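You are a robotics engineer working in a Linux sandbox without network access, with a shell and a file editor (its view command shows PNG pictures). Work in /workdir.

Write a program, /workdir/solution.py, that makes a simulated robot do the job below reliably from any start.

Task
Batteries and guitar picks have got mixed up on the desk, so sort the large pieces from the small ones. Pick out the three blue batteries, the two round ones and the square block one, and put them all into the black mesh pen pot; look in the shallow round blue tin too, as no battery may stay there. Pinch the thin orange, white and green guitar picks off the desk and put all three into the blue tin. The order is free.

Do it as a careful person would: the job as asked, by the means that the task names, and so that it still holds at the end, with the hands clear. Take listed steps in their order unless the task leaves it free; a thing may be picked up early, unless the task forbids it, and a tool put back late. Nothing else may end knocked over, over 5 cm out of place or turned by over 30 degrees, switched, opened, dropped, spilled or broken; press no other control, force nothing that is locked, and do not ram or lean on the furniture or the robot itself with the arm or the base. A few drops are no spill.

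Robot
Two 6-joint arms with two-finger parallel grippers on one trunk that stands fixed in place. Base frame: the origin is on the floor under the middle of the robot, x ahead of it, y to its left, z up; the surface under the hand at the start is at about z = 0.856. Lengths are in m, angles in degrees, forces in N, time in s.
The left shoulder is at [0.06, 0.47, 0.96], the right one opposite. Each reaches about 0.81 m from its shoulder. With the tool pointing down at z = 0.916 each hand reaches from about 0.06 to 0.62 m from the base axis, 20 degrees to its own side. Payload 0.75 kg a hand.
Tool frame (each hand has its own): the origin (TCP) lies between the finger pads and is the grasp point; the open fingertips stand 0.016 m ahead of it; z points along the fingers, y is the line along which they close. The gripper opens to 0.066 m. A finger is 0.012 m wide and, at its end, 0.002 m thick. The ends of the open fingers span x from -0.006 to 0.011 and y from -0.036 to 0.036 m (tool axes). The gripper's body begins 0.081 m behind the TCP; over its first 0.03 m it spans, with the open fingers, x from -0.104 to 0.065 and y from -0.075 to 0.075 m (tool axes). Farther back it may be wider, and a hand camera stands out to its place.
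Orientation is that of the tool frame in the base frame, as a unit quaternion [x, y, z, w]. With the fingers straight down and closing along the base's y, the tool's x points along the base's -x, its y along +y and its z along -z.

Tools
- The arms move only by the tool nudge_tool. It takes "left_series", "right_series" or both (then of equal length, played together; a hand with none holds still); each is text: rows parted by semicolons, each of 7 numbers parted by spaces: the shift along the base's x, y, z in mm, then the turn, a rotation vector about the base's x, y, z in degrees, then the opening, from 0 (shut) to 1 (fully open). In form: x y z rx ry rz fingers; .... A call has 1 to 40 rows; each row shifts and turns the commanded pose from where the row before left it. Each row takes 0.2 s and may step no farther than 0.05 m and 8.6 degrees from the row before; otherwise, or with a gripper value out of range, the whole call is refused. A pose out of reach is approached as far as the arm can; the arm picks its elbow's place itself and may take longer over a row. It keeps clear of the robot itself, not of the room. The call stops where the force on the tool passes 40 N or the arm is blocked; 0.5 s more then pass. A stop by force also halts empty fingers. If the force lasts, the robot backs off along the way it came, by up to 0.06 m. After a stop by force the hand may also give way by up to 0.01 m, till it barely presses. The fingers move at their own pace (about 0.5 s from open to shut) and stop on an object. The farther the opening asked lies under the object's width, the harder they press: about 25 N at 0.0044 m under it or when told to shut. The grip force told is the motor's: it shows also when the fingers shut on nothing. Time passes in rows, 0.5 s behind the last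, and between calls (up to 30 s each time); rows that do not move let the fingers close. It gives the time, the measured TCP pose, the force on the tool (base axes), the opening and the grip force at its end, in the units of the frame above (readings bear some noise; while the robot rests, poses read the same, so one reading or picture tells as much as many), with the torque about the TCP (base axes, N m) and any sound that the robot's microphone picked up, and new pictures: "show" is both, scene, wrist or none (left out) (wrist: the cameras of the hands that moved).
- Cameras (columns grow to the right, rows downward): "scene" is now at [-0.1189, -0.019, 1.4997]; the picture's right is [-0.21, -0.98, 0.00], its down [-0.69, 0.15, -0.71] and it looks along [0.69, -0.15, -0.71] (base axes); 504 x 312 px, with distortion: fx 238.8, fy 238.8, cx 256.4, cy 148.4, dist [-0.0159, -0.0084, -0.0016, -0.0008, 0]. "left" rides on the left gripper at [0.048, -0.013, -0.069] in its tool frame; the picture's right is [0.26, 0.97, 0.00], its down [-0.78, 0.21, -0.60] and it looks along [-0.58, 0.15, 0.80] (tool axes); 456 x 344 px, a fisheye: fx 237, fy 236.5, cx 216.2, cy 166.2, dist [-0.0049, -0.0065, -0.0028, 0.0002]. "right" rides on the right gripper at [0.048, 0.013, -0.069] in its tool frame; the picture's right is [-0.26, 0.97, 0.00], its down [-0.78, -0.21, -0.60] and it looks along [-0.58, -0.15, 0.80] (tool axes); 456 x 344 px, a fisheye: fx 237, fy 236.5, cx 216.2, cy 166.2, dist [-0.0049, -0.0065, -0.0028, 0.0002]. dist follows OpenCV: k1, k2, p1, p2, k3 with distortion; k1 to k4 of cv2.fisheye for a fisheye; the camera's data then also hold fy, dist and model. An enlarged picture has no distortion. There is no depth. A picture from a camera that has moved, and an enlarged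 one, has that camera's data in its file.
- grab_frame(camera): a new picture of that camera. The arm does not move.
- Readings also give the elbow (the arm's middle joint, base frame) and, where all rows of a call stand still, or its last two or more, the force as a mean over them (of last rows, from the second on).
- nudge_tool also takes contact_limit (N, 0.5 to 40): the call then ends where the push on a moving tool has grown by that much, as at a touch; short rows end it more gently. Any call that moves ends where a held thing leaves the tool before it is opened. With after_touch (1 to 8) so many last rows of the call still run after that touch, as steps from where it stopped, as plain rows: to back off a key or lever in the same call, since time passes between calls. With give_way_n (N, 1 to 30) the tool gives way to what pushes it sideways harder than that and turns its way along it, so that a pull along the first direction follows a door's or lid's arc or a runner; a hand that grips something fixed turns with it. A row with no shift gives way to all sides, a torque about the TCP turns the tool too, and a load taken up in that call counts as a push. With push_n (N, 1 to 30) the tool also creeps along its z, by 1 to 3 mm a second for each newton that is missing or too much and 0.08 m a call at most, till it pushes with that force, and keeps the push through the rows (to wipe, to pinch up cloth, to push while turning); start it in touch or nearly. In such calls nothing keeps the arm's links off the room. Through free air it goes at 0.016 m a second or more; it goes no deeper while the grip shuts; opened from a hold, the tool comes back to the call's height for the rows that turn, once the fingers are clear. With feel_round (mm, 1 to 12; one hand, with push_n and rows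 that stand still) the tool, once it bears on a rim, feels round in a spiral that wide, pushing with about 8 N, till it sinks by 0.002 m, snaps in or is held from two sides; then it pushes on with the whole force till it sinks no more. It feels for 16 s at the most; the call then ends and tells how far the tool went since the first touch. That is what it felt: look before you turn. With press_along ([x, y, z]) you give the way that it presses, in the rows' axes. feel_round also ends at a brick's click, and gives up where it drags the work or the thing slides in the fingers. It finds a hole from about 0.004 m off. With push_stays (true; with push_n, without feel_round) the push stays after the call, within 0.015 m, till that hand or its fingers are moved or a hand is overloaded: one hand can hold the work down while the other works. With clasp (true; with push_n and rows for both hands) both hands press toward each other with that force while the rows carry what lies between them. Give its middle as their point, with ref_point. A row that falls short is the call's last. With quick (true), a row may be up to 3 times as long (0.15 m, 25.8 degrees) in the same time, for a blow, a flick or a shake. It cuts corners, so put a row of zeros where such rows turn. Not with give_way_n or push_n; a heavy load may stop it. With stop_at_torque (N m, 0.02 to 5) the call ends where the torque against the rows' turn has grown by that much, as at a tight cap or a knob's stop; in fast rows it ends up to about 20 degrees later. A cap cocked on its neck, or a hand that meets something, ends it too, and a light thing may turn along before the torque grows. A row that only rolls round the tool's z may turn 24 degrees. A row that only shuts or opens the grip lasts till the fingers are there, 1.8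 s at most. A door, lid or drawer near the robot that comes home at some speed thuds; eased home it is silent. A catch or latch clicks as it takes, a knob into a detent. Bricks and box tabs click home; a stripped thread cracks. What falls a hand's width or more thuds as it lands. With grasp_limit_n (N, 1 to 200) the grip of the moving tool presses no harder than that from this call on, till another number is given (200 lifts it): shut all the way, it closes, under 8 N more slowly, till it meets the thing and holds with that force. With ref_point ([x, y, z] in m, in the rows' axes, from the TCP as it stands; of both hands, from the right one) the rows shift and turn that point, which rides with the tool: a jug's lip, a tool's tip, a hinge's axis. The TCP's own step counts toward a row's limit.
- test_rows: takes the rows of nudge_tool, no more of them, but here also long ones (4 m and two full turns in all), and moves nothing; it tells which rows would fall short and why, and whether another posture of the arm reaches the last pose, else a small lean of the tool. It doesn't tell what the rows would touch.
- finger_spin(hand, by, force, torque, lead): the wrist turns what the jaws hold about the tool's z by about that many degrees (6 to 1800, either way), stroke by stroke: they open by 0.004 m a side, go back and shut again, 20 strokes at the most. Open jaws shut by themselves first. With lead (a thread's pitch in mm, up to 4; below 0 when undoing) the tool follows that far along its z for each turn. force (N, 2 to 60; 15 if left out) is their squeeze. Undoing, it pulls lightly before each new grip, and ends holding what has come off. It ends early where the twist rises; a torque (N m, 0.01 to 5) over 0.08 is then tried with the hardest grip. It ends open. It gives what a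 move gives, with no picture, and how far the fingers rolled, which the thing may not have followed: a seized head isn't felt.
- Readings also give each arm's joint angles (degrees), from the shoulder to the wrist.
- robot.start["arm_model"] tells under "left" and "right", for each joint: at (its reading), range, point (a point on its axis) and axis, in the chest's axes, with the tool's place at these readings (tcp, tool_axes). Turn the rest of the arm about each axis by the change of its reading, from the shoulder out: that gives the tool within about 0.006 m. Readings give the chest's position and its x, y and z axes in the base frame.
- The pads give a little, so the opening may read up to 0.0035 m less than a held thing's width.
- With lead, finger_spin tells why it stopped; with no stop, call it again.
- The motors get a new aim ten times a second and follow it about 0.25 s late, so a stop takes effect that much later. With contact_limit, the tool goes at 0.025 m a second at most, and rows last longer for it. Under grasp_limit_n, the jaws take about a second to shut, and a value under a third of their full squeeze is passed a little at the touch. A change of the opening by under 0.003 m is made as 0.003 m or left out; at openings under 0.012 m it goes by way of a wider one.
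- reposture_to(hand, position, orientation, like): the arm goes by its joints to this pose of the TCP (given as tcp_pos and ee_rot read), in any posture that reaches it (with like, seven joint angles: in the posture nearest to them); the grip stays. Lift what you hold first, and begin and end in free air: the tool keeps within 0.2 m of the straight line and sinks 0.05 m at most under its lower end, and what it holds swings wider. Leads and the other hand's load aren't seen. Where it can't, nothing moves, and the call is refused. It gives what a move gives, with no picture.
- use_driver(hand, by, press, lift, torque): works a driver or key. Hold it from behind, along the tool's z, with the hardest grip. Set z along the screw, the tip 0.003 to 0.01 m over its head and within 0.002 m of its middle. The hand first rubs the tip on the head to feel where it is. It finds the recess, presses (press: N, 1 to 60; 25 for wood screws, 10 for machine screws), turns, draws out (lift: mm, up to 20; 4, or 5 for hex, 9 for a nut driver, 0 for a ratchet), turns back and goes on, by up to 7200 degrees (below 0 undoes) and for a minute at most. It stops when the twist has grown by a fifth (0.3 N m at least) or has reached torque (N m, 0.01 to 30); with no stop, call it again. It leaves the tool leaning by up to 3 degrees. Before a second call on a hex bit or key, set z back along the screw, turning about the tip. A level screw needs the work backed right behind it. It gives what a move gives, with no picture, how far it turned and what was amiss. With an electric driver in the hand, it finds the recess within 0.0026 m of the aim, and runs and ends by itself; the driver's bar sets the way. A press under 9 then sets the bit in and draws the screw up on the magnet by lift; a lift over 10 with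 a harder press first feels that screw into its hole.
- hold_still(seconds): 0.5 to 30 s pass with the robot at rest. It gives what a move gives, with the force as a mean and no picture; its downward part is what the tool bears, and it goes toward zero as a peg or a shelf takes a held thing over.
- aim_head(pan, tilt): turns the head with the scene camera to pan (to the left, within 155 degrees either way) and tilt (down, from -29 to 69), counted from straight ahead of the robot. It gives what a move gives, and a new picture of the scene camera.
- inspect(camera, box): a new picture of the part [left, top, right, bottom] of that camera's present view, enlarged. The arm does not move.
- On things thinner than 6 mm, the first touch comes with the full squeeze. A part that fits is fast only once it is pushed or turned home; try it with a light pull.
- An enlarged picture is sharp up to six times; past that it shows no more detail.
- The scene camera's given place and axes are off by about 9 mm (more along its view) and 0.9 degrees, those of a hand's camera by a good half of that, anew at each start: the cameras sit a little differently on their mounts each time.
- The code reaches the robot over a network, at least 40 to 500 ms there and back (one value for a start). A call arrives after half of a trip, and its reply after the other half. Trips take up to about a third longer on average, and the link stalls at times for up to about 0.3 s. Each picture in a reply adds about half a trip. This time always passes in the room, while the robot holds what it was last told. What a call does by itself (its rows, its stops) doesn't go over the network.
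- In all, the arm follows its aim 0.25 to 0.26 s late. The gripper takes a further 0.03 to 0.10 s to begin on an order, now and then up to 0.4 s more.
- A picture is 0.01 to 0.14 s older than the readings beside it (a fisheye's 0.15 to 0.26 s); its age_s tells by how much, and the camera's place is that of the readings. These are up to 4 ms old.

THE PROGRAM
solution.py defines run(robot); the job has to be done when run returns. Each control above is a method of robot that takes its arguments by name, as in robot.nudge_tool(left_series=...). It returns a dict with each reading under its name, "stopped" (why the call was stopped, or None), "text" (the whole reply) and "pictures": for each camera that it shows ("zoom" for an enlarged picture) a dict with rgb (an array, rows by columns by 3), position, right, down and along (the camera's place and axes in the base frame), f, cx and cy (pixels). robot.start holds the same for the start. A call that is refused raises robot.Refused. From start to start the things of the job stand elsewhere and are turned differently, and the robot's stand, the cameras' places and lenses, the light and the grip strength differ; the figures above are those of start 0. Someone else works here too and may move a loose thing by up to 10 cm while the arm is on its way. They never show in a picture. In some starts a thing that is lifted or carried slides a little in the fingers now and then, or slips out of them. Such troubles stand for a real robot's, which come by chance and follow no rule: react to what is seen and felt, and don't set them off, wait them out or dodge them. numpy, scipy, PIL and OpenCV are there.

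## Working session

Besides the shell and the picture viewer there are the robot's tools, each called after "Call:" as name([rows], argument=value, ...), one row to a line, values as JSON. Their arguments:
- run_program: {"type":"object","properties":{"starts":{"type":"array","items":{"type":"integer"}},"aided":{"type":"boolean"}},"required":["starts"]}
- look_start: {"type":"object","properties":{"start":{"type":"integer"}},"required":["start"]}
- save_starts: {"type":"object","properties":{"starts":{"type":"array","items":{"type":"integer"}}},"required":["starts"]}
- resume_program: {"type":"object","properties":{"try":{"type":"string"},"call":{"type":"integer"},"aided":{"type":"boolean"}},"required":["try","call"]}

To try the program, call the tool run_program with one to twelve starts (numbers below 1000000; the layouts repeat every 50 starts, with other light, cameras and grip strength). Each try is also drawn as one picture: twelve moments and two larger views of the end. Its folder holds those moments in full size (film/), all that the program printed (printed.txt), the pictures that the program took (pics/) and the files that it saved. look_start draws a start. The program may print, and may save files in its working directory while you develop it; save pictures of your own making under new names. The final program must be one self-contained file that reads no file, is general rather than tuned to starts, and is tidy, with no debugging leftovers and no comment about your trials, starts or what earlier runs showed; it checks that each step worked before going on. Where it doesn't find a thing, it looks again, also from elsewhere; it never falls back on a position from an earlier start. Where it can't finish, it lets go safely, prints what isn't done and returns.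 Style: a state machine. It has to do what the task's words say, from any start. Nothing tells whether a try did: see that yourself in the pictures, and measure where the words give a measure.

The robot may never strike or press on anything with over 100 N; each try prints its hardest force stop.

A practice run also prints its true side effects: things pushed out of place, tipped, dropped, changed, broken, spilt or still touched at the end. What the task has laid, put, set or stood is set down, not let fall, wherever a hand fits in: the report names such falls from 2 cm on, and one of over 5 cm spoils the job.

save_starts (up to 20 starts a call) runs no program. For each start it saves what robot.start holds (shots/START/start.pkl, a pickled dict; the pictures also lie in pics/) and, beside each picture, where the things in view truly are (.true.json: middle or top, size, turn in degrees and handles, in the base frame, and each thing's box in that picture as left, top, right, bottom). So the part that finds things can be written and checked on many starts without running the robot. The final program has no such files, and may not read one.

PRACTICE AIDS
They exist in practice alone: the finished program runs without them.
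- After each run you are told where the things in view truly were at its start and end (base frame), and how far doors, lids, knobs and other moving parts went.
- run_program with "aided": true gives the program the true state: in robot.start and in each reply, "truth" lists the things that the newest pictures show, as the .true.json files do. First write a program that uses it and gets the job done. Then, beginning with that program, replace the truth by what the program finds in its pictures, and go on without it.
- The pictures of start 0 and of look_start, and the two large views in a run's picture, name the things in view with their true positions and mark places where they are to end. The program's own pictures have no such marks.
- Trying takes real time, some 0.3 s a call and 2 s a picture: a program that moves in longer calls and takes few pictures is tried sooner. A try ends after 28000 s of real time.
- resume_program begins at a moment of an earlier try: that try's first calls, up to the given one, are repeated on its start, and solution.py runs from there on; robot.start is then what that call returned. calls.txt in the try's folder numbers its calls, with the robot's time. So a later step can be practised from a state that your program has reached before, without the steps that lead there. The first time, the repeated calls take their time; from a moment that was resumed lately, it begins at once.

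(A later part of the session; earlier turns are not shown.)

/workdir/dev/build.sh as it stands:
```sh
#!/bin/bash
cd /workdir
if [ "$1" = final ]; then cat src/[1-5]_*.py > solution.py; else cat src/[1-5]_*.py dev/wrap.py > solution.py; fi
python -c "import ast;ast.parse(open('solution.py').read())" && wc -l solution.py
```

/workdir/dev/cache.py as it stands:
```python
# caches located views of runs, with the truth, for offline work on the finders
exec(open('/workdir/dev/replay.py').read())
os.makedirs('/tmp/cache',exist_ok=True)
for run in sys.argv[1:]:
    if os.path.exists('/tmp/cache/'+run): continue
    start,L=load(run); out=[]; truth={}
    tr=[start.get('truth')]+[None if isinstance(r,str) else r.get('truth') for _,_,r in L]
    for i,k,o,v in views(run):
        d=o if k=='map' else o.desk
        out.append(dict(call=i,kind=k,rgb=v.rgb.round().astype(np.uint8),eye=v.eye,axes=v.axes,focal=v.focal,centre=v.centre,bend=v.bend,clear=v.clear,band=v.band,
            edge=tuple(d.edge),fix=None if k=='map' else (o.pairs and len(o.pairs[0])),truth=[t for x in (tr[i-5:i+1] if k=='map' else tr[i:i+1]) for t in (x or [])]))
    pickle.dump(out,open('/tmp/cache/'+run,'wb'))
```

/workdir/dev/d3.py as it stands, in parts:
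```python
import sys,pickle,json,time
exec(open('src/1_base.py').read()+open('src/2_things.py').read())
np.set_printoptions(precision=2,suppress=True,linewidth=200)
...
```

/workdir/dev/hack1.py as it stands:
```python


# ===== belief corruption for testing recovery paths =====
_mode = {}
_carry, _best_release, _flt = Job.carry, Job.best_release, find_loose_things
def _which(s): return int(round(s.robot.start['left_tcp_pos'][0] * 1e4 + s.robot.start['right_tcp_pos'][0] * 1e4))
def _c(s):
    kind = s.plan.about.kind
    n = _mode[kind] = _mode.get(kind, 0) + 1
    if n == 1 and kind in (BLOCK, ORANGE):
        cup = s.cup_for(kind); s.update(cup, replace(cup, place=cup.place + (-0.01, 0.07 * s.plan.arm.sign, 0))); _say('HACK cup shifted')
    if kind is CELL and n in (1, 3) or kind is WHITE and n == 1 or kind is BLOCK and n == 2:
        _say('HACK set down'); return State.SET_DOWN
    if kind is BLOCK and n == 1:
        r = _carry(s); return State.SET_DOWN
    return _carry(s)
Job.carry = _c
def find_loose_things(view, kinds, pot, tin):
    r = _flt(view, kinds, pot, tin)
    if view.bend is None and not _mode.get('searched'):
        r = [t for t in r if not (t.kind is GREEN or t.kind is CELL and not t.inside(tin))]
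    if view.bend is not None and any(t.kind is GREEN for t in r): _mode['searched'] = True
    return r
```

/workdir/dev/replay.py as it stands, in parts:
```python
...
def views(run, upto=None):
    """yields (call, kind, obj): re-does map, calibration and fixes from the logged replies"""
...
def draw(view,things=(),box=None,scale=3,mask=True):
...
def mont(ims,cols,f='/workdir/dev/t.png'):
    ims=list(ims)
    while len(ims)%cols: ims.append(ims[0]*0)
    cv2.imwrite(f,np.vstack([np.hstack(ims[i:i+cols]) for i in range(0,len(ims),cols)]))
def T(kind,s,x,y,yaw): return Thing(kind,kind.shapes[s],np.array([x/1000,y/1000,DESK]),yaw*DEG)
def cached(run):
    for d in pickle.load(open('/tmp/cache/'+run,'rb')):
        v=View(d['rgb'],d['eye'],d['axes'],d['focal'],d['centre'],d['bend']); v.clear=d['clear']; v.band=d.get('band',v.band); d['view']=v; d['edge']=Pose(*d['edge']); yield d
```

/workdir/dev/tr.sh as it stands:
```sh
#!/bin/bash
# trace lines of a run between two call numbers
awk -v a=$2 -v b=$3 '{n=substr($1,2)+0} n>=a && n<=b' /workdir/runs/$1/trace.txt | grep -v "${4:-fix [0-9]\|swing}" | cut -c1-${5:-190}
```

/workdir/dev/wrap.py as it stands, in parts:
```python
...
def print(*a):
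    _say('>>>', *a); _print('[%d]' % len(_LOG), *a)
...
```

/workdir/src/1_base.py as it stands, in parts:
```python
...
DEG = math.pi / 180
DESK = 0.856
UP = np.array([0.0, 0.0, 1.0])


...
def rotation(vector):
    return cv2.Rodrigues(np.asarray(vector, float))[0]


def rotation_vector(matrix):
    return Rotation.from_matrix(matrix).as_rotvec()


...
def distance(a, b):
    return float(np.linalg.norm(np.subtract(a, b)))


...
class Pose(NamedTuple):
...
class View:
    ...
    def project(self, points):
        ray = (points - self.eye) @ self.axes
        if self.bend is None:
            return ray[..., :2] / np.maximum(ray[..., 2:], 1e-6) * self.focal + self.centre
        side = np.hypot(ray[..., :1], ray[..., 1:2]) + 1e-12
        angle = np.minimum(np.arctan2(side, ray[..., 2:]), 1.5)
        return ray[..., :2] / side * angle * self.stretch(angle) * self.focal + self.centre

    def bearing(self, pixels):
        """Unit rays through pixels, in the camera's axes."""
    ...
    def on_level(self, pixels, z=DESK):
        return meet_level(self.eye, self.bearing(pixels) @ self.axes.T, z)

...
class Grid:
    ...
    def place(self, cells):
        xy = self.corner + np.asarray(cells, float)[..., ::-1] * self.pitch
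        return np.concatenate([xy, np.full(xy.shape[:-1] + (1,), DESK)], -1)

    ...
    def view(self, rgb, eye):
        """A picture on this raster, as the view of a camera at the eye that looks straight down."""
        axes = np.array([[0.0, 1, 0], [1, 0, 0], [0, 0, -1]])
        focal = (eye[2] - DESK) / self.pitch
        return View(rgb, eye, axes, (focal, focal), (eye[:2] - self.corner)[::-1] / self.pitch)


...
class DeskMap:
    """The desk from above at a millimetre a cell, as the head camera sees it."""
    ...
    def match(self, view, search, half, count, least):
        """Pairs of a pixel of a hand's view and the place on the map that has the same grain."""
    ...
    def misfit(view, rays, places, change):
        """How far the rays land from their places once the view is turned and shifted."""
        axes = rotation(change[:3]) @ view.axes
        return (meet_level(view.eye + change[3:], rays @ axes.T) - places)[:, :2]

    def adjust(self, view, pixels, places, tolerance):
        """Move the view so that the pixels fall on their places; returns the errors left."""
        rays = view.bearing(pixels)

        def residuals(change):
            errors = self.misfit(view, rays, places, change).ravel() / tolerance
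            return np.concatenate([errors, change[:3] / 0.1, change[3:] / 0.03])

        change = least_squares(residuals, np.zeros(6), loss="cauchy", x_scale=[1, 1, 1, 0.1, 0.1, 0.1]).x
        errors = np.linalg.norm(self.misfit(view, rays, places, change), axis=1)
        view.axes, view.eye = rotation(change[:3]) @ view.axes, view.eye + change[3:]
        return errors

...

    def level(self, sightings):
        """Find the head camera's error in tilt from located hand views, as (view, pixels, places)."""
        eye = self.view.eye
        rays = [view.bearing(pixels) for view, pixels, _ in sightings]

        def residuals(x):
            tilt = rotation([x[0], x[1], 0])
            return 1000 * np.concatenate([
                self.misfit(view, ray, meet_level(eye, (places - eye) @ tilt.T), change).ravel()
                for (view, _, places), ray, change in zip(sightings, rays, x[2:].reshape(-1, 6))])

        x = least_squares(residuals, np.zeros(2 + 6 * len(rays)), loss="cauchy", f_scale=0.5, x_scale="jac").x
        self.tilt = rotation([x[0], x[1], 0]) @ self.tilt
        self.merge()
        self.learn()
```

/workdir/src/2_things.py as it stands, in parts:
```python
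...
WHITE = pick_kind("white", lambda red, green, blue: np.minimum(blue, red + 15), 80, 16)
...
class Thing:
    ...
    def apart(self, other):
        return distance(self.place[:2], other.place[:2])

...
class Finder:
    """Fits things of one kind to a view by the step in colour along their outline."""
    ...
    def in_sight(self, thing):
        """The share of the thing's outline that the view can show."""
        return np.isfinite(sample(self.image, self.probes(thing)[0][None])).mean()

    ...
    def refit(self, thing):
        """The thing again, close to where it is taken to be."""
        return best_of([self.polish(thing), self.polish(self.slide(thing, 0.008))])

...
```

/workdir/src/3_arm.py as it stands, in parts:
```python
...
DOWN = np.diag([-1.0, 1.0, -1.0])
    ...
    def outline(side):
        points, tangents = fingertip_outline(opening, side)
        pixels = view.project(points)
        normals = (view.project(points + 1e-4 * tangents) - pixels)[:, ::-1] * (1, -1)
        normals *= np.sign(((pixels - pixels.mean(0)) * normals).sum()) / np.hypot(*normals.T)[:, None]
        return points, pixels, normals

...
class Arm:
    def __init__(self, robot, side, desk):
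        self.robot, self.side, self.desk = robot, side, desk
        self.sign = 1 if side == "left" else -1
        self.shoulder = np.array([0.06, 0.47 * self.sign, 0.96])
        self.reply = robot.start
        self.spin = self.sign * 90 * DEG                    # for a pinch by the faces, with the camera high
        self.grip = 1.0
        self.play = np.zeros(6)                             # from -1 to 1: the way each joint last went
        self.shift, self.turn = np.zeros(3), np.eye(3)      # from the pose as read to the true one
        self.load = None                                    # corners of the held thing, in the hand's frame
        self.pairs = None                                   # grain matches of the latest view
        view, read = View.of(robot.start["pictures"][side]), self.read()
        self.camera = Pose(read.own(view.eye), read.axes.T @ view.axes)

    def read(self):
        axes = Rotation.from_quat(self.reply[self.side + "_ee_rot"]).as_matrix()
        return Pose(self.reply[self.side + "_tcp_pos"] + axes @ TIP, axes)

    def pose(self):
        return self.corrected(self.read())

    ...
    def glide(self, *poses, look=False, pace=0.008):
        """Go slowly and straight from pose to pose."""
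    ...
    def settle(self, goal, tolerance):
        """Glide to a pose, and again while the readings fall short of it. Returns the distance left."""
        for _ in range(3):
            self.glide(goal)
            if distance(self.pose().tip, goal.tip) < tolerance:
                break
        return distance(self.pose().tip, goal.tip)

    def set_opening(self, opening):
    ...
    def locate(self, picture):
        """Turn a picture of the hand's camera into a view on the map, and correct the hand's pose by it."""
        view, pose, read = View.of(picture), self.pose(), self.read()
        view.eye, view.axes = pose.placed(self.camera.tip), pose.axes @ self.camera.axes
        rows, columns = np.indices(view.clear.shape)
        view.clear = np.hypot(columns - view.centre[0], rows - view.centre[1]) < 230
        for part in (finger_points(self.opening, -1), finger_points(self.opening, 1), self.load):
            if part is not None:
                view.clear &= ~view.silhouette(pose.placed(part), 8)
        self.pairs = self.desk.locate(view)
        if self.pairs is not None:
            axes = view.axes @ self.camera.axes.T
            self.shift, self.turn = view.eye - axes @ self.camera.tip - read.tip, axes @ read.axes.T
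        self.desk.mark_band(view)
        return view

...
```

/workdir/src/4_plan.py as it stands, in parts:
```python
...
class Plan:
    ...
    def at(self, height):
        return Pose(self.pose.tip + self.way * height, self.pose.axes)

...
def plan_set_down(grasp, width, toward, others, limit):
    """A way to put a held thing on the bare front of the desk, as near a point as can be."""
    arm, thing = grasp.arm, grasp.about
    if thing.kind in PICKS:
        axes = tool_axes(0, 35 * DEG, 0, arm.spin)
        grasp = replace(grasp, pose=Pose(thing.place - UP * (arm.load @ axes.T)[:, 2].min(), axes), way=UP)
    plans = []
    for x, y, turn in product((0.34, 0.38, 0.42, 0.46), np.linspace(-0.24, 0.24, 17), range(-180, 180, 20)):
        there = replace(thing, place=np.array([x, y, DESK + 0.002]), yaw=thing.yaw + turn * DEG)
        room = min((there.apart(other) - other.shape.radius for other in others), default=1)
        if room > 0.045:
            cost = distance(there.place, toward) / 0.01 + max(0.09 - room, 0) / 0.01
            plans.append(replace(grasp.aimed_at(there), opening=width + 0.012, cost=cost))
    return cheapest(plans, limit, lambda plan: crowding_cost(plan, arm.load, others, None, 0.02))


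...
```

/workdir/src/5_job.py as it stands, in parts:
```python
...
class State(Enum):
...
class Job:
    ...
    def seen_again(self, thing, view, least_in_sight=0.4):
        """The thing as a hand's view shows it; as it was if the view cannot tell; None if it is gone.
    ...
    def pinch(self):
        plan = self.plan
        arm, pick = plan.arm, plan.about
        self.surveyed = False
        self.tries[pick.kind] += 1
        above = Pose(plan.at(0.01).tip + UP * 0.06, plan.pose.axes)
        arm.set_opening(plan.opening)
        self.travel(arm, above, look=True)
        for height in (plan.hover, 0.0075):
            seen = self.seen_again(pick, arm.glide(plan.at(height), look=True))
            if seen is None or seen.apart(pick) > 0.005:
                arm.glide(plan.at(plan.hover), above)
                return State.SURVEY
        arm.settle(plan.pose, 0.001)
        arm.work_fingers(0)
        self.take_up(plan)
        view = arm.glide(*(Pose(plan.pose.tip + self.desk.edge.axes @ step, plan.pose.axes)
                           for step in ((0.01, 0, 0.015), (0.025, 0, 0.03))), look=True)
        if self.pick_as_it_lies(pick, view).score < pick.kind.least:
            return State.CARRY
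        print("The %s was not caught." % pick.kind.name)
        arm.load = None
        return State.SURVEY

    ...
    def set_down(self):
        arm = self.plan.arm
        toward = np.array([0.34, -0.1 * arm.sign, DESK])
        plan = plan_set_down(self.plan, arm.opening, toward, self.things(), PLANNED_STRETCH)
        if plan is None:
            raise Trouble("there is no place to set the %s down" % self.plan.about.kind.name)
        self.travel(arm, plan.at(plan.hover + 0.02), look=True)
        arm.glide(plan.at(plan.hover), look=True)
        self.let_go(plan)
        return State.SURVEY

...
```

```bash
cd /workdir && python - <<'EOF'
import sys; sys.path.insert(0,'dev'); from sub import sub
s=open('src/1_base.py').read()
a=s.index('    def adjust(self, view'); b=s.index('    def level(self')
s=s[:a]+'''    def adjust(self, view, pixels, places, tolerance, expected, doubt):
        """Move the view so that the pixels fall on their places, mindful of its expected pose; returns the errors."""
        rays = view.bearing(pixels)
        so_far = np.concatenate([rotation_vector(view.axes @ expected.axes.T), view.eye - expected.tip])
        spread = doubt * np.repeat((0.1, 0.03), 3)

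        def residuals(change):
            errors = self.misfit(view, rays, places, change).ravel() / tolerance
            return np.concatenate([np.sign(errors) * np.sqrt(np.log1p(errors ** 2)), PRIOR * (so_far + change) / spread])

        change = least_squares(residuals, np.zeros(6), x_scale=[1, 1, 1, 0.1, 0.1, 0.1]).x
        errors = np.linalg.norm(self.misfit(view, rays, places, change), axis=1)
        view.axes, view.eye = rotation(change[:3]) @ view.axes, view.eye + change[3:]
        return errors

    def locate(self, view, doubt):
        """Correct the pose of a hand's view. Returns the matched pairs, or None if they are too few.

        The doubt about the pose is 1 where nothing but the arm's readings tell it.
        """
        expected = Pose(view.eye, view.axes)
        pixels, places = self.match(view, search=45, half=18, count=120, least=0.35)
        if len(pixels) >= 8:
            guess = view.on_level(pixels)
            agree = cv2.findHomography(guess[:, :2] * 1000, places[:, :2] * 1000, cv2.RANSAC, 3.0, maxIters=3000)[1]
            self.adjust(view, pixels[agree[:, 0] > 0], places[agree[:, 0] > 0], 0.004, expected, doubt)
        for search in (8, 4):
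            pixels, places = self.match(view, search, half=12, count=250, least=0.45)
            good = self.adjust(view, pixels, places, 0.001, expected, doubt) < 0.0015
            if good.sum() < 20 or good.mean() < 0.5:
                view.eye, view.axes = expected
                return None
        return pixels[good], places[good]

'''+s[b:]
s=s.replace("DESK = 0.856\n","DESK = 0.856\nPRIOR = 1\n")
open('src/1_base.py','w').write(s)
sub('src/3_arm.py','''        self.pairs = self.desk.locate(view)
        if self.pairs is not None:
''','''        gone = distance(read.tip, self.fixed.tip) / 0.4 + distance(read.axes, self.fixed.axes) / 4
        self.pairs = self.desk.locate(view, min(0.08 + gone, 1))
        if self.pairs is not None:
            self.fixed = read
''')
sub('src/3_arm.py','''        self.pairs = None                                   # grain matches of the latest view
''','''        self.pairs = None                                   # grain matches of the latest view
        self.fixed = Pose(np.zeros(3), DOWN)                # the pose as read when the hand was last located
''')
EOF
dev/build.sh; cat dev/lib.py; cat > dev/r13.py <<'EOF'
exec(open('/workdir/dev/replay.py').read())
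PRIOR=float(sys.argv[1])
for run,calls in (('029_start51',(55,56,71,72,87,88)),('026_start15',(45,46)),('028_start57',(146,167)),('026_start14',(86,97,100)),('026_start12',(64,)),('027_start22',(124,165,168)),('029_start71',(28,))):
    last={};out=[];none=0;n=0
    for i,k,a,v in views(run,max(calls)):
        if k=='map': continue
        n+=1; none+=a.pairs is None
        if i in calls:
            s,t=last[k]; out.append('%d:%s s%.1f r%.1f'%(i,a.pairs and len(a.pairs[0]),distance(s,a.shift)*1000,np.linalg.norm(rotation_vector(a.turn@t.T))/DEG))
        last[k]=(a.shift,a.turn)
    print(PRIOR,run,'none %d/%d'%(none,n),' | '.join(out),flush=True)
EOF
(python dev/r13.py 1 > /tmp/a & python dev/r13.py 3 > /tmp/b; wait); cat /tmp/a /tmp/b
```

```text
1765 solution.py
import sys,pickle,json,time,glob,os
exec(''.join(open(f).read() for f in sorted(glob.glob('/workdir/src/[1-5]_*.py'))))
np.set_printoptions(precision=1,suppress=True,linewidth=200)
def truth_things(tr):
    T=[]
    for t in tr:
        k={'aa battery':CELL,'pen pot':POT,'block battery':BLOCK,'guitar pick':PICKS[0],'pick tin':TIN}.get(t['name'])
        if k: T.append(Thing(k,k.shapes[0],np.array(t['centre'][:2]+[t['foot_top_z'][0]]),t['yaw']*DEG))
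    return T
1.0 029_start51 none 1/27 55:71 s1.0 r0.5 | 56:59 s0.5 r0.1 | 71:72 s1.5 r0.5 | 72:55 s1.1 r0.3 | 87:66 s7.5 r4.0 | 88:40 s1.7 r0.8
1.0 026_start15 none 0/14 45:44 s0.8 r0.3
1.0 028_start57 none 0/63 146:39 s3.0 r0.9 | 167:36 s2.1 r1.0
1.0 026_start14 none 2/34 86:20 s8.5 r3.3 | 97:None s0.0 r0.0 | 100:115 s1.7 r0.3
1.0 026_start12 none 0/20 64:83 s2.5 r1.5
1.0 027_start22 none 0/70 124:43 s0.8 r0.1 | 165:32 s0.9 r0.5 | 168:61 s1.6 r1.6
1.0 029_start71 none 0/6 28:62 s0.7 r0.2
3.0 029_start51 none 1/27 55:74 s0.7 r0.4 | 56:61 s0.4 r0.1 | 71:76 s1.2 r0.4 | 72:54 s1.2 r0.2 | 87:76 s0.6 r0.2 | 88:46 s1.1 r0.3
3.0 026_start15 none 0/14 45:48 s0.7 r0.2
3.0 028_start57 none 0/63 146:49 s0.5 r0.0 | 167:33 s1.5 r0.3
3.0 026_start14 none 2/34 86:None s0.0 r0.0 | 97:None s0.0 r0.0 | 100:112 s1.7 r0.4
3.0 026_start12 none 0/20 64:82 s2.2 r0.9
3.0 027_start22 none 0/70 124:44 s0.8 r0.1 | 165:39 s0.3 r0.1 | 168:65 s1.4 r0.2
3.0 029_start71 none 0/6 28:68 s0.7 r0.1
```

```bash
cd /workdir && python - <<'EOF'
import sys; sys.path.insert(0,'dev'); from sub import sub
f='src/1_base.py'
sub(f,"DESK = 0.856\nPRIOR = 1\n","DESK = 0.856\n")
sub(f,'''    def adjust(self, view, pixels, places, tolerance, expected, doubt):
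        """Move the view so that the pixels fall on their places, mindful of its expected pose; returns the errors."""
''','''    def adjust(self, view, pixels, places, tolerance, expected, spread):
        """Move the view so that the pixels fall on their places, yet stay near its expected pose. Returns the errors."""
''')
sub(f,'''        spread = doubt * np.repeat((0.1, 0.03), 3)
''','')
sub(f,"PRIOR * (so_far + change) / spread","(so_far + change) / spread")
sub(f,'''    def locate(self, view, doubt):
        """Correct the pose of a hand's view. Returns the matched pairs, or None if they are too few.

        The doubt about the pose is 1 where nothing but the arm's readings tell it.
        """
        expected = Pose(view.eye, view.axes)
''','''    def locate(self, view, gone):
        """Correct the pose of a hand's view. Returns the matched pairs, or None if they are too few.

        The farther the hand has gone since it was last located, the farther off its pose may be.
        """
        expected, spread = Pose(view.eye, view.axes), (0.03 + gone) * np.repeat((0.08, 0.025), 3)
''')
s=open(f).read().replace('expected, doubt)','expected, spread)'); open(f,'w').write(s)
sub('src/3_arm.py','''        gone = distance(read.tip, self.fixed.tip) / 0.4 + distance(read.axes, self.fixed.axes) / 4
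        self.pairs = self.desk.locate(view, min(0.08 + gone, 1))
''','''        gone = distance(read.tip, self.fixed.tip) + 0.1 * distance(read.axes, self.fixed.axes)
        self.pairs = self.desk.locate(view, gone)
''')
EOF
dev/build.sh; cat > dev/r14.py <<'EOF'
exec(open('/workdir/dev/replay.py').read())
import re
for run in sys.argv[1:]:
    old={int(m[0]):(0 if m[1]=='None' else int(m[1]),np.array(m[2].split(),float)) for m in re.findall(r'\[(\d+)\]\s+fix (\w+) shift \[(.*?)\]',open('/workdir/runs/%s/trace.txt'%run).read())}
    R=[(i,old[i][0],len(a.pairs[0]) if a.pairs else 0,distance(old[i][1],a.shift*1000)) for i,k,a,v in views(run) if k!='map']
    print(run,'none old',[r[0] for r in R if not r[1]],'new',[(r[0],r[1]) for r in R if not r[2]],'mean',np.mean([r[1:3] for r in R],0),'worse',[r[:3] for r in R if r[2]<0.85*r[1] and r[2]],'dshift',np.percentile([r[3] for r in R],[50,90,100]),flush=True)
EOF
(python dev/r14.py 027_start20 028_start57 028_start24 > /tmp/a & python dev/r14.py 027_start15 026_start14 028_start29 > /tmp/b; wait); cat /tmp/a /tmp/b;  dev/tr.sh 029_start71 88 97 "swing" | cut -c1-150
```

```text
1763 solution.py
027_start20 none old [91] new [] mean [130.1 129.9] worse [(51, 91, 77), (66, 180, 139)] dshift [0.2 0.4 8.5]
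028_start57 none old [] new [] mean [114. 113.] worse [(32, 124, 103), (51, 114, 87), (53, 75, 58), (95, 101, 69)] dshift [0.3 0.8 5.7]
028_start24 none old [] new [(48, 100)] mean [143.4 141.1] worse [(65, 103, 85), (67, 119, 95)] dshift [ 0.4  0.5 10.5]
027_start15 none old [61] new [] mean [143.1 142.5] worse [(32, 184, 156), (49, 109, 91), (51, 123, 98), (94, 193, 143), (96, 169, 129)] dshift [0.3 0.4 3.4]
026_start14 none old [28, 59, 85, 155] new [(59, 0), (86, 22)] mean [126.  126.5] worse [(34, 174, 137), (36, 183, 143), (69, 166, 137), (71, 179, 146)] dshift [10.7 12.2 17.5]
028_start29 none old [58] new [(36, 93), (51, 100), (53, 96)] mean [144.8 141.4] worse [(34, 108, 89), (68, 159, 118), (70, 155, 125)] dshift [0.7 0.9 6. ]
[88]     fix 152 shift [-7.3 -5.1 -2.9] turn [-1.1  1.3  1.1]
[88]   l travel tip [522.2  19.2 155.7] err [ 0.2  0.6 -9.7] rot [2.2 1.1 0.9] F [-12.8  14.   -3.2] w 25.7
[88]     seen pen p1(541.7,-0.7,0;0.79) -> pen p1(543.6,-2.0,0;0.77)
[88]     pen p1(543.6,-2.0,0;0.77) left c4.6 lean45 roll0 st557 z105 op34
[88] == SET_DOWN t=223
[89]     fix 77 shift [-4.6 -2.3 -2. ] turn [1.1 0.7 1.5]
[89]   l travel tip [342.   34.3  94.8] err [2.  4.3 4.8] rot [ 3.4  2.2 -0.1] F [-9.6 12.4 -2.6] w 25.7
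[90]     fix 86 shift [-4.6 -4.7 -2.7] turn [2.4 0.6 1.8]
[90]   l glide tip [338.8  29.2  63.6] err [-1.2 -0.8 -6.4] rot [2.1 0.6 0.3] F [ 11.4 -13.6  -0.6] w 25.7
[91]   l glide tip [339.   29.7  51.8] err [-1.  -0.3  5.8] rot [-0.6 -0.7 -0.2] F [ 1.6 -2.1  6.5] w 25.7
[92]   l glide tip [342.7  26.   47.1] err [ 2.7 -4.  17.1] rot [-2.1 -1.   0.1] F [-0.4 -0.5 17.7] w 25.7
[93]   l glide tip [342.4  25.9  46.7] err [ 2.4 -4.1 16.7] rot [-1.8 -1.1  0.3] F [ 0.7  1.5 27. ] w 25.7
[94]   l glide tip [341.3  27.1  35.7] err [ 1.3 -2.9  5.7] rot [-0.6 -0.8 -0.2] F [-0.4  1.7 30.3] w 25.7
[95]   fingers 37.7 -> 37.7
[96] SOUND heard: thud
[96]   l glide tip [340.5  29.3  61.9] err [ 0.5 -0.7 -8.1] rot [0.9 0.7 0.3] F [ 0.2 -1.  -8.1] w 37.6
[96] == SURVEY t=247
[97]   l travel tip [352.3 469.4 254.8] err [ 2.3 -0.6 10.8] rot [ 1.  -0.7 -0.2] F [9.6 0.2 3.4] w 37.6
```

```bash
cd /workdir && python - <<'EOF'
import sys; sys.path.insert(0,'dev'); from sub import sub
sub('src/1_base.py',"(0.03 + gone) * np.repeat((0.08, 0.025), 3)","(0.04 + gone) ** 2 * np.repeat((1.1, 0.35), 3)")
sub('src/3_arm.py','''        """Glide to a pose, and again while the readings fall short of it. Returns the distance left."""
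        for _ in range(3):
            self.glide(goal)
            if distance(self.pose().tip, goal.tip) < tolerance:
                break
        return distance(self.pose().tip, goal.tip)
''','''        """Glide to a pose, and again while the hand falls short but is not blocked. Returns the distance left."""
        left = math.inf
        for _ in range(3):
            self.glide(goal)
            before, left = left, distance(self.pose().tip, goal.tip)
            if left < tolerance or left > max(0.8 * before, 0.008):
                break
        return left
''')
sub('src/4_plan.py',"product((0.34, 0.38, 0.42, 0.46), np.linspace","product((0.38, 0.42, 0.46), np.linspace")
sub('src/5_job.py',"toward = np.array([0.34, -0.1 * arm.sign, DESK])","toward = np.array([0.38, -0.1 * arm.sign, DESK])")
EOF
dev/build.sh; sed -i 's/^PRIOR=.*/PRIOR=0/' dev/r13.py; (python dev/r14.py 028_start57 028_start24 028_start29 027_start15 > /tmp/a & python dev/r13.py > /tmp/b; wait); cat /tmp/a /tmp/b
```

```text
1765 solution.py
028_start57 none old [] new [] mean [114.  113.2] worse [(51, 114, 87), (53, 75, 60), (95, 101, 85)] dshift [0.6 1.  5.4]
028_start24 none old [] new [] mean [143.4 142.1] worse [(65, 103, 87), (67, 119, 99)] dshift [0.1 0.3 0.9]
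028_start29 none old [58] new [(36, 93), (53, 96)] mean [144.8 142.4] worse [(34, 108, 91), (51, 100, 82), (68, 159, 121), (70, 155, 119)] dshift [0.6 0.8 3.1]
027_start15 none old [61] new [] mean [143.1 142.3] worse [(32, 184, 153), (49, 109, 92), (51, 123, 96), (94, 193, 134), (96, 169, 125)] dshift [0.1 0.3 3.5]
0 029_start51 none 1/27 55:75 s1.2 r0.4 | 56:59 s0.4 r0.1 | 71:76 s1.3 r0.4 | 72:54 s1.2 r0.2 | 87:76 s0.6 r0.2 | 88:46 s1.0 r0.2
0 026_start15 none 0/14 45:45 s0.9 r0.2
0 028_start57 none 0/63 146:51 s0.4 r0.0 | 167:34 s2.1 r0.5
0 026_start14 none 2/34 86:None s0.0 r0.0 | 97:23 s1.2 r0.1 | 100:120 s2.5 r0.3
0 026_start12 none 0/20 64:50 s1.0 r0.7
0 027_start22 none 1/70 124:42 s0.8 r0.1 | 165:37 s0.5 r0.1 | 168:58 s1.4 r0.3
0 029_start71 none 2/6 28:None s0.0 r0.0
```

```bash
cd /workdir && grep "fix" runs/029_start71/trace.txt | head -9; cat > dev/r15.py <<'EOF'
exec(open('/workdir/dev/replay.py').read())
_adj=DeskMap.adjust; LOG=[]
def adj(s,view,pixels,places,tol,exp,spread):
    e=_adj(s,view,pixels,places,tol,exp,spread)
    LOG.append('%d/%d r%.1f s%.1f (sp %.1f)'%((e<0.0015).sum(),len(e),np.linalg.norm(rotation_vector(view.axes@exp.axes.T))/DEG,distance(view.eye,exp.tip)*1000,spread[0]/DEG)); return e
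DeskMap.adjust=adj
for i,k,a,v in views(sys.argv[1],int(sys.argv[3])):
    if k!='map' and i>=int(sys.argv[2]): print(i,k,a.pairs and len(a.pairs[0]),LOG)
    LOG.clear()
EOF
python dev/r15.py 029_start71 20 30;  python dev/r15.py 028_start29 30 37
```

```text
[10]     fix 209 shift [-7.1  8.9 -2. ] turn [1.  0.5 1.5]
[12]     fix 205 shift [-7.7  2.4 -1.4] turn [0.8 0.6 1.7]
[14]     fix 165 shift [-5.9  6.5 -5.2] turn [-0.3 -1.2  1.6]
[16]     fix 164 shift [-11.    8.5  -4.7] turn [ 0.  -1.1  1.7]
[24]     fix 122 shift [-6.8 -2.4 -2.7] turn [-0.   0.6  2.1]
[25]     fix 82 shift [-5.1 -1.5 -2.8] turn [0.2 0.2 2.1]
[27]     fix 75 shift [-4.9 -1.9 -2.1] turn [0.3 0.4 1.8]
[28]     fix 43 shift [-5.2 -3.2 -2.7] turn [3.1 0.9 1.9]
[29]     fix None shift [-5.2 -3.2 -2.7] turn [3.1 0.9 1.9]
24 left 125 ['58/65 r1.0 s5.2 (sp 3.3)', '122/167 r0.9 s5.8 (sp 3.3)', '125/141 r0.9 s5.8 (sp 3.3)']
25 left 85 ['20/47 r0.7 s4.7 (sp 3.5)', '80/154 r0.3 s3.2 (sp 3.5)', '85/113 r0.4 s2.2 (sp 3.5)']
27 left None ['37/38 r0.3 s0.9 (sp 1.2)', '65/134 r0.5 s1.4 (sp 1.2)']
28 left None ['18/42 r3.2 s8.1 (sp 1.7)', '50/101 r1.8 s4.5 (sp 1.7)']
29 left 32 ['20/26 r3.0 s5.8 (sp 2.0)', '25/49 r3.3 s6.3 (sp 2.0)', '32/42 r1.4 s3.3 (sp 2.0)']
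34 right 91 ['38/52 r0.6 s8.2 (sp 14.8)', '89/151 r0.4 s7.7 (sp 14.8)', '91/127 r0.4 s7.6 (sp 14.8)']
36 right None ['14/45 r0.4 s1.0 (sp 0.3)', '76/159 r0.1 s0.5 (sp 0.3)']
```

```bash
cd /workdir && python - <<'EOF'
s=open('src/1_base.py').read()
a=s.index('        pixels, places = self.match(view, search=45'); b=s.index('    def level(self')
s=s[:a]+'''        if gone > 0.06:
            pixels, places = self.match(view, search=45, half=18, count=120, least=0.35)
            if len(pixels) < 8:
                return None
            guess = view.on_level(pixels)
            agree = cv2.findHomography(guess[:, :2] * 1000, places[:, :2] * 1000, cv2.RANSAC, 3.0, maxIters=3000)[1]
            self.adjust(view, pixels[agree[:, 0] > 0], places[agree[:, 0] > 0], 0.004, expected, spread)
        for search, share in ((8, 0.35), (4, 0.55)):
            pixels, places = self.match(view, search, half=12, count=250, least=0.45)
            good = self.adjust(view, pixels, places, 0.001, expected, spread) < 0.0015
            if good.sum() < max(20, share * len(good)):
                view.eye, view.axes = expected
                return None
        return pixels[good], places[good]

'''+s[b:]
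open('src/1_base.py','w').write(s)
EOF
dev/build.sh; python - <<'EOF'
import cv2,numpy as np
print(cv2.findHomography(np.zeros((9,2)),np.zeros((9,2)),cv2.RANSAC,3.0))
exec(open('/workdir/dev/lib.py').read())
v=DeskMap.GRID.view(np.zeros((10,10,3)),np.array([0.3,0,1.2])); d=DeskMap.__new__(DeskMap)
print(d.adjust(v,np.zeros((0,2)),d.GRID.place(np.zeros((0,2))),0.001,Pose(v.eye,v.axes),np.ones(6)))
EOF
(python dev/r14.py 028_start29 027_start20 028_start50 028_start53 > /tmp/a & python dev/r13.py > /tmp/b; wait); cat /tmp/a /tmp/b
```

```text
1767 solution.py
(None, array([[0],
       [0],
       [0],
       [0],
       [0],
       [0],
       [0],
       [0],
       [0]], dtype=uint8))
[]
028_start29 none old [58] new [] mean [144.8 144.1] worse [(34, 108, 91), (36, 93, 78), (53, 96, 79), (68, 159, 116), (70, 155, 119)] dshift [0.6 0.7 3.1]
027_start20 none old [91] new [] mean [130.1 131.1] worse [(51, 91, 75), (66, 180, 138)] dshift [2.6 3.2 8.3]
028_start50 none old [48] new [] mean [141.4 139. ] worse [(33, 167, 136), (35, 186, 155), (54, 92, 72), (71, 177, 148), (73, 180, 148)] dshift [0.8 1.  1.6]
028_start53 none old [] new [] mean [148.  145.8] worse [(52, 114, 96), (54, 120, 87)] dshift [2.6 3.2 3.5]
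0 029_start51 none 1/27 55:75 s1.2 r0.5 | 56:60 s0.4 r0.0 | 71:66 s1.7 r1.1 | 72:47 s1.5 r0.3 | 87:78 s0.5 r0.2 | 88:49 s1.1 r0.3
0 026_start15 none 0/14 45:45 s0.8 r0.2
0 028_start57 none 0/63 146:51 s0.4 r0.0 | 167:32 s1.7 r0.2
0 026_start14 none 2/34 86:None s0.0 r0.0 | 97:None s0.0 r0.0 | 100:120 s1.4 r0.3
0 026_start12 none 1/20 64:None s0.0 r0.0
0 027_start22 none 0/70 124:42 s0.8 r0.1 | 165:37 s0.5 r0.1 | 168:64 s1.2 r0.6
0 029_start71 none 0/6 28:66 s0.8 r0.1
```

```bash
cd /workdir && python - <<'EOF'
s=open('dev/hack1.py').read()
s=s[:s.index('def find_loose_things')]
open('dev/hack1.py','w').write(s)
EOF
dev/build.sh && cat dev/hack1.py >> solution.py
```

```text
1767 solution.py
```

Call:
run_program(starts=[51,71,58], aided=true)

```text
start 51: the program ran to its end; ended at 1027 s after 403 calls; force stops 0; side effects: none; picture: runs/030_start51/film.png
truly, at the start (base frame, m): aa battery middle [0.43, -0.05, 0.867], turned -90.0 degrees; pen pot middle [0.545, -0.05, 0.905], turned -90.0 degrees; aa battery middle [0.429, -0.379, 0.863], turned 18.0 degrees; block battery middle [0.475, 0.125, 0.88], turned -77.0 degrees; guitar pick middle [0.529, 0.03, 0.857], turned -91.0 degrees; pick tin middle [0.43, -0.05, 0.867], turned -90.0 degrees; guitar pick middle [0.401, -0.254, 0.857], turned -105.0 degrees; guitar pick middle [0.515, -0.124, 0.857], turned 59.0 degrees; Space key middle [0.587, 0.51, 0.873], slid to -0.0 (shut 0.0, open 0.003); right Alt key middle [0.589, 0.44, 0.873], slid to -0.0 (shut 0.0, open 0.003); Sys key middle [0.589, 0.416, 0.873], slid to -0.0 (shut 0.0, open 0.003); Menu key middle [0.59, 0.393, 0.873], slid to -0.0 (shut 0.0, open 0.003); M key middle [0.607, 0.475, 0.873], slid to -0.0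 (shut 0.0, open 0.003); N key middle [0.606, 0.494, 0.873], slid to -0.0 (shut 0.0, open 0.003); comma key middle [0.607, 0.457, 0.873], slid to -0.0 (shut 0.0, open 0.003); B key middle [0.606, 0.513, 0.873], slid to -0.0 (shut 0.0, open 0.003)
truly, at the end (base frame, m): aa battery middle [0.562, -0.062, 0.867], turned -131.0 degrees; pen pot middle [0.547, -0.049, 0.905], turned -90.0 degrees; aa battery middle [0.551, -0.03, 0.873], turned -13.0 degrees; block battery middle [0.541, -0.058, 0.881], turned -17.0 degrees; guitar pick middle [0.422, -0.061, 0.862], turned -167.0 degrees; pick tin middle [0.43, -0.05, 0.867], turned -90.0 degrees; guitar pick middle [0.433, -0.055, 0.861], turned -167.0 degrees; guitar pick middle [0.433, -0.043, 0.862], turned -22.0 degrees; Space key middle [0.587, 0.51, 0.873], slid to -0.0 (shut 0.0, open 0.003); Menu key middle [0.59, 0.393, 0.873], slid to -0.0 (shut 0.0, open 0.003); Alt key middle [0.585, 0.581, 0.873], slid to -0.0 (shut 0.0, open 0.003); right Ctrl key middle [0.591, 0.369, 0.873], slid to -0.0 (shut 0.0, open 0.003); Fn key middle [0.584, 0.604, 0.873], slid to -0.0 (shut 0.0, open 0.003); right Shift key middle [0.609, 0.384, 0.873], slid to -0.0 (shut 0.0, open 0.003); Shift key middle [0.603, 0.619, 0.873], slid to -0.0 (shut 0.0, open 0.003); Enter key middle [0.628, 0.379, 0.873], slid to -0.0 (shut 0.0, open 0.003)
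truly, parts that move: Space key slides from 0 (shut) to 3 (open) mm: -0 at the start, -0 to -0 on the way, -0 at the end; right Alt key slides from 0 (shut) to 3 (open) mm: -0 at the start, -0 to -0 on the way, -0 at the end; Sys key slides from 0 (shut) to 3 (open) mm: -0 at the start, -0 to -0 on the way, -0 at the end; Menu key slides from 0 (shut) to 3 (open) mm: -0 at the start, -0 to -0 on the way, -0 at the end; M key slides from 0 (shut) to 3 (open) mm: -0 at the start, -0 to -0 on the way, -0 at the end; N key slides from 0 (shut) to 3 (open) mm: -0 at the start, -0 to -0 on the way, -0 at the end; comma key slides from 0 (shut) to 3 (open) mm: -0 at the start, -0 to -0 on the way, -0 at the end; B key slides from 0 (shut) to 3 (open) mm: -0 at the start, -0 to -0 on the way, -0 at the end
[403] The batteries are in the pen pot and the picks are in the tin.
pr SU ch ap gr SETDOWN SU + ch ap gr SETDOWN SU + ch ap gr ca SETDOWN SU ch ap gr SETDOWN SU + as s ch pi SETDOWN SU as s ch pi SU ch pi SU ch pi SU ch pi SU P as s s P as s s P SU as s s P ch SU ch fi t=1026 cpu=80

start 71: the program ran to its end; ended at 963 s after 345 calls; force stops 0; side effects: none; picture: runs/030_start71/film.png
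truly, at the start (base frame, m): aa battery middle [0.43, 0.0, 0.867], turned -90.0 degrees; pen pot middle [0.545, 0.0, 0.905], turned -90.0 degrees; aa battery middle [0.435, -0.143, 0.863], turned -107.0 degrees; block battery middle [0.423, 0.199, 0.88], turned -117.0 degrees; guitar pick middle [0.506, 0.189, 0.857], turned 48.0 degrees; pick tin middle [0.43, 0.0, 0.867], turned -90.0 degrees; guitar pick middle [0.321, -0.062, 0.857], turned -31.0 degrees; guitar pick middle [0.618, -0.173, 0.857], turned 81.0 degrees; desk up button middle [0.296, -0.118, 0.819], slid to -0.0 (shut 0.0, open 0.002); patch cable plug middle [0.613, -0.07, 0.862], turned 180.0 degrees; patch cable plug middle [0.613, -0.025, 0.862], turned -180.0 degrees; left click button middle [0.621, 0.097, 0.876], slid to -0.0 (shut 0.0, open 0.001); right click button middle [0.626, 0.061, 0.876], slid to -0.0 (shut 0.0, open 0.001)
truly, at the end (base frame, m): aa battery middle [0.532, -0.015, 0.867], turned -45.0 degrees; pen pot middle [0.546, -0.001, 0.905], turned -91.0 degrees; aa battery middle [0.553, 0.007, 0.878], turned -135.0 degrees; block battery middle [0.54, -0.016, 0.892], turned 114.0 degrees; guitar pick middle [0.426, -0.01, 0.862], turned -163.0 degrees; pick tin middle [0.431, 0.0, 0.867], turned -90.0 degrees; guitar pick middle [0.436, -0.002, 0.861], turned -158.0 degrees; guitar pick middle [0.441, 0.003, 0.862], turned -14.0 degrees; Space key middle [0.587, 0.56, 0.873], slid to -0.0 (shut 0.0, open 0.003); right Shift key middle [0.609, 0.434, 0.873], slid to -0.0 (shut 0.0, open 0.003); Enter key middle [0.628, 0.429, 0.873], slid to -0.0 (shut 0.0, open 0.003); number pad 0 key middle [0.593, 0.321, 0.873], slid to -0.0 (shut 0.0, open 0.003); computer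 keyboard middle [0.633, 0.478, 0.863], turned -88.0 degrees; Back key middle [0.666, 0.428, 0.873], slid to -0.0 (shut 0.0, open 0.003); Shift key middle [0.603, 0.669, 0.873], slid to -0.0 (shut 0.0, open 0.003); upper equaliser mid knob middle [0.795, 0.483, 1.094], turned to 0.0 degrees (shut -135.0, open 135.0)
truly, parts that move: desk up button slides from 0 (shut) to 2 (open) mm: -0 at the start, -0 to -0 on the way, -0 at the end; left click button slides from 0 (shut) to 1 (open) mm: -0 at the start, -0 to -0 on the way, -0 at the end; right click button slides from 0 (shut) to 1 (open) mm: -0 at the start, -0 to -0 on the way, -0 at the end; Space key slides from 0 (shut) to 3 (open) mm: -0 at the start, -0 to -0 on the way, -0 at the end; right Shift key slides from 0 (shut) to 3 (open) mm: -0 at the start, -0 to -0 on the way, -0 at the end; Enter key slides from 0 (shut) to 3 (open) mm: -0 at the start, -0 to -0 on the way, -0 at the end; number pad 0 key slides from 0 (shut) to 3 (open) mm: -0 at the start, -0 to -0 on the way, -0 at the end; Back key slides from 0 (shut) to 3 (open) mm: -0 at the start, -0 to -0 on the way, -0 at the end
[345] The batteries are in the pen pot and the picks are in the tin.
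pr SU ch ap gr SETDOWN SU + ch ap gr SETDOWN SU + ch ap gr ca SETDOWN SU ch ap gr SETDOWN SU + as s ch pi SETDOWN SU as s ch pi SU ch pi SU P as s s P as s s s P ch SU ch fi t=960 cpu=67

start 58: the program ran to its end; ended at 812 s after 326 calls; force stops 0; side effects: none; picture: runs/030_start58/film.png
truly, at the start (base frame, m): aa battery middle [0.43, 0.0, 0.867], turned -90.0 degrees; pen pot middle [0.545, 0.0, 0.905], turned -90.0 degrees; aa battery middle [0.536, -0.154, 0.863], turned -144.0 degrees; block battery middle [0.505, 0.158, 0.88], turned -105.0 degrees; guitar pick middle [0.366, 0.224, 0.857], turned 171.0 degrees; pick tin middle [0.43, 0.0, 0.867], turned -90.0 degrees; guitar pick middle [0.357, -0.121, 0.857], turned 22.0 degrees; guitar pick middle [0.567, -0.247, 0.857], turned 101.0 degrees; left click button middle [0.621, 0.097, 0.876], slid to -0.0 (shut 0.0, open 0.001); right click button middle [0.626, 0.061, 0.876], slid to -0.0 (shut 0.0, open 0.001)
truly, at the end (base frame, m): aa battery middle [0.557, 0.014, 0.867], turned 146.0 degrees; pen pot middle [0.547, -0.001, 0.905], turned -90.0 degrees; aa battery middle [0.542, -0.02, 0.867], turned 166.0 degrees; block battery middle [0.542, -0.01, 0.883], turned 137.0 degrees; guitar pick middle [0.436, 0.002, 0.861], turned -166.0 degrees; pick tin middle [0.436, 0.003, 0.867], turned -90.0 degrees; guitar pick middle [0.448, 0.001, 0.862], turned -17.0 degrees; guitar pick middle [0.431, 0.01, 0.862], turned -14.0 degrees; Space key middle [0.587, 0.56, 0.873], slid to -0.0 (shut 0.0, open 0.003); right Shift key middle [0.609, 0.434, 0.873], slid to -0.0 (shut 0.0, open 0.003); Enter key middle [0.628, 0.429, 0.873], slid to -0.0 (shut 0.0, open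 0.003); number pad 0 key middle [0.593, 0.321, 0.873], slid to -0.0 (shut 0.0, open 0.003); computer keyboard middle [0.633, 0.478, 0.863], turned -89.0 degrees; Fn key middle [0.585, 0.654, 0.873], slid to -0.0 (shut 0.0, open 0.003); Ctrl key middle [0.584, 0.677, 0.873], slid to -0.0 (shut 0.0, open 0.003); Back key middle [0.666, 0.428, 0.873], slid to -0.0 (shut 0.0, open 0.003)
truly, parts that move: left click button slides from 0 (shut) to 1 (open) mm: -0 at the start, -0 to -0 on the way, -0 at the end; right click button slides from 0 (shut) to 1 (open) mm: -0 at the start, -0 to -0 on the way, -0 at the end; Space key slides from 0 (shut) to 3 (open) mm: -0 at the start, -0 to -0 on the way, -0 at the end; Down key slides from 0 (shut) to 3 (open) mm: -0 at the start, -0 to -0 on the way, -0 at the end; right Shift key slides from 0 (shut) to 3 (open) mm: -0 at the start, -0 to -0 on the way, -0 at the end; Right key slides from 0 (shut) to 3 (open) mm: -0 at the start, -0 to -0 on the way, -0 at the end; Enter key slides from 0 (shut) to 3 (open) mm: -0 at the start, -0 to -0 on the way, -0 at the end; number pad 0 key slides from 0 (shut) to 3 (open) mm: -0 at the start, -0 to -0 on the way, -0 at the end
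[326] The batteries are in the pen pot and the picks are in the tin.
pr SU ch ap gr SETDOWN SU + ch ap gr SETDOWN SU + ch ap gr ca SETDOWN SU ch ap gr SETDOWN SU + as as s ch pi SU ch pi SETDOWN SU as s P as s P as s s P ch SU ch fi t=811 cpu=62
```

```bash
cd /workdir && grep "\-> None" runs/030_start*/trace.txt | sed 's/runs.//; s/.trace.txt//' | cut -c1-100;  (python dev/cache.py 030_start51 & python dev/cache.py 030_start71 030_start58; wait) >/dev/null 2>&1; cat > dev/v6.py <<'EOF'
exec(open('/workdir/dev/replay.py').read())
import re
ims=[]
for run in ('030_start51','030_start71','030_start58'):
  for m in re.findall(r'\[(\d+)\]\s+seen white(\d)\((.*?),(.*?),(.*?);.*?-> None',open('/workdir/runs/%s/trace.txt'%run).read()):
    t=T(WHITE,int(m[1]),*map(float,m[2:]))
    d=[d for d in cached(run) if d['call']==int(m[0])][0]; v=d['view']
    F=Finder(v,WHITE,None,None,True); f=F.refit(t); print(run,m[0],round(f.score,2),F.in_sight(t))
    ims.append(draw(v,[t],(v.project(t.place),60),2.5))
mont(ims,4)
EOF
python dev/v6.py
```

```text
030_start51:[108]     seen pen p1(526.2,21.1,0;0.67) -> None
030_start51:[219]     seen white0(301.8,89.3,181;1.00) -> None
030_start51:[232]     seen white0(301.0,90.0,175;1.00) -> None
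030_start51:[245]     seen white0(301.0,90.0,175;1.00) -> None
030_start51:[258]     seen white0(301.0,90.0,175;1.00) -> None
030_start51:[342]     seen tin0(414.9,19.1,0;0.90) -> None
030_start58:[109]     seen pen p0(531.3,72.1,0;0.86) -> None
030_start58:[191]     seen white0(300.8,46.5,190;1.00) -> None
030_start58:[243]     seen tin0(419.3,73.9,0;0.94) -> None
030_start71:[112]     seen pen p0(526.1,65.8,0;0.72) -> None
030_start71:[221]     seen white0(304.2,49.2,186;0.99) -> None
030_start71:[234]     seen white0(304.3,49.2,185;1.00) -> None
030_start71:[285]     seen tin0(414.8,66.8,0;0.92) -> None
030_start51 219 0.14 0.5833333333333334
030_start51 232 0.05 0.5625
030_start51 245 0.0 0.5625
030_start51 258 0.13 0.5625
030_start71 221 0.42 0.6805555555555556
030_start71 234 0.39 0.6805555555555556
030_start58 191 0.45 0.6597222222222222
```

View /workdir/dev/t.png

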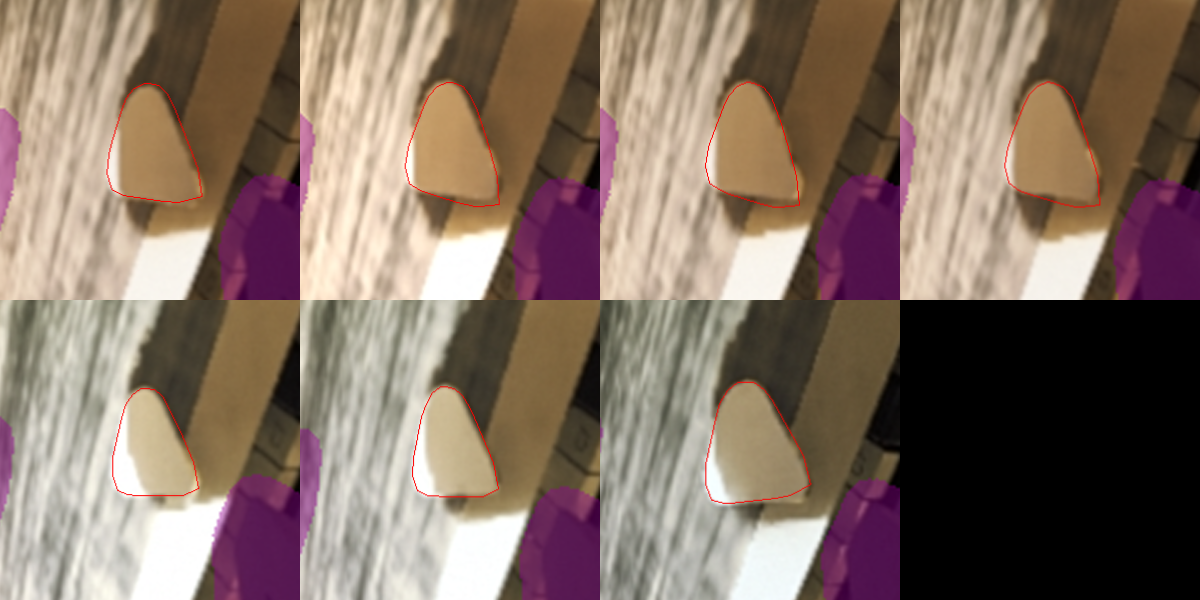

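```bash
cd /workdir && for r in 030_start51 030_start71 030_start58; do awk '/== PINCH/{printf "\n"; p=1} /== (CARRY|SURVEY|SET_DOWN)/{p=0} p&&/seen white/{printf "%s ", $NF}' runs/$r/trace.txt | grep white; done; python - <<'EOF'
import sys; sys.path.insert(0,'dev'); from sub import sub
sub('src/5_job.py','''        for height in (plan.hover, 0.0075):
            seen = self.seen_again(pick, arm.glide(plan.at(height), look=True))
            if seen is None or seen.apart(pick) > 0.005:
                arm.glide(plan.at(plan.hover), above)
                return State.SURVEY
''','''        seen = self.seen_again(pick, arm.glide(plan.at(plan.hover), look=True))
        if seen is not None and seen.apart(pick) < 0.005:
            # From so near, the hand's shadow may hide the pick's outline.
            seen = self.seen_again(seen, arm.glide(plan.at(0.0075), look=True)) or seen
        if seen is None or seen.apart(pick) >= 0.005:
            arm.glide(plan.at(plan.hover), above)
            return State.SURVEY
''')
EOF
```

```text
white0(303.6,-213.3,173;1.00) white0(304.1,-213.3,172;0.90) 
white0(302.3,89.3,190;0.99) None 
white0(302.0,90.0,182;0.99) None 
white0(302.0,89.5,184;1.00) None 
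white0(302.0,89.8,184;1.00) None 
white0(301.8,90.0,183;0.99) unseen 
white0(302.6,-124.7,184;1.00) white0(303.1,-124.7,191;1.00) 
white0(304.7,49.7,185;0.99) None 
white0(304.8,49.2,192;0.93) None 
white0(304.8,49.5,189;0.98) unseen 
white0(301.1,46.8,194;1.00) None 
white0(300.8,47.3,185;1.00) unseen 
white0(301.0,-112.8,183;1.00) white0(301.3,-112.8,186;1.00) 
```

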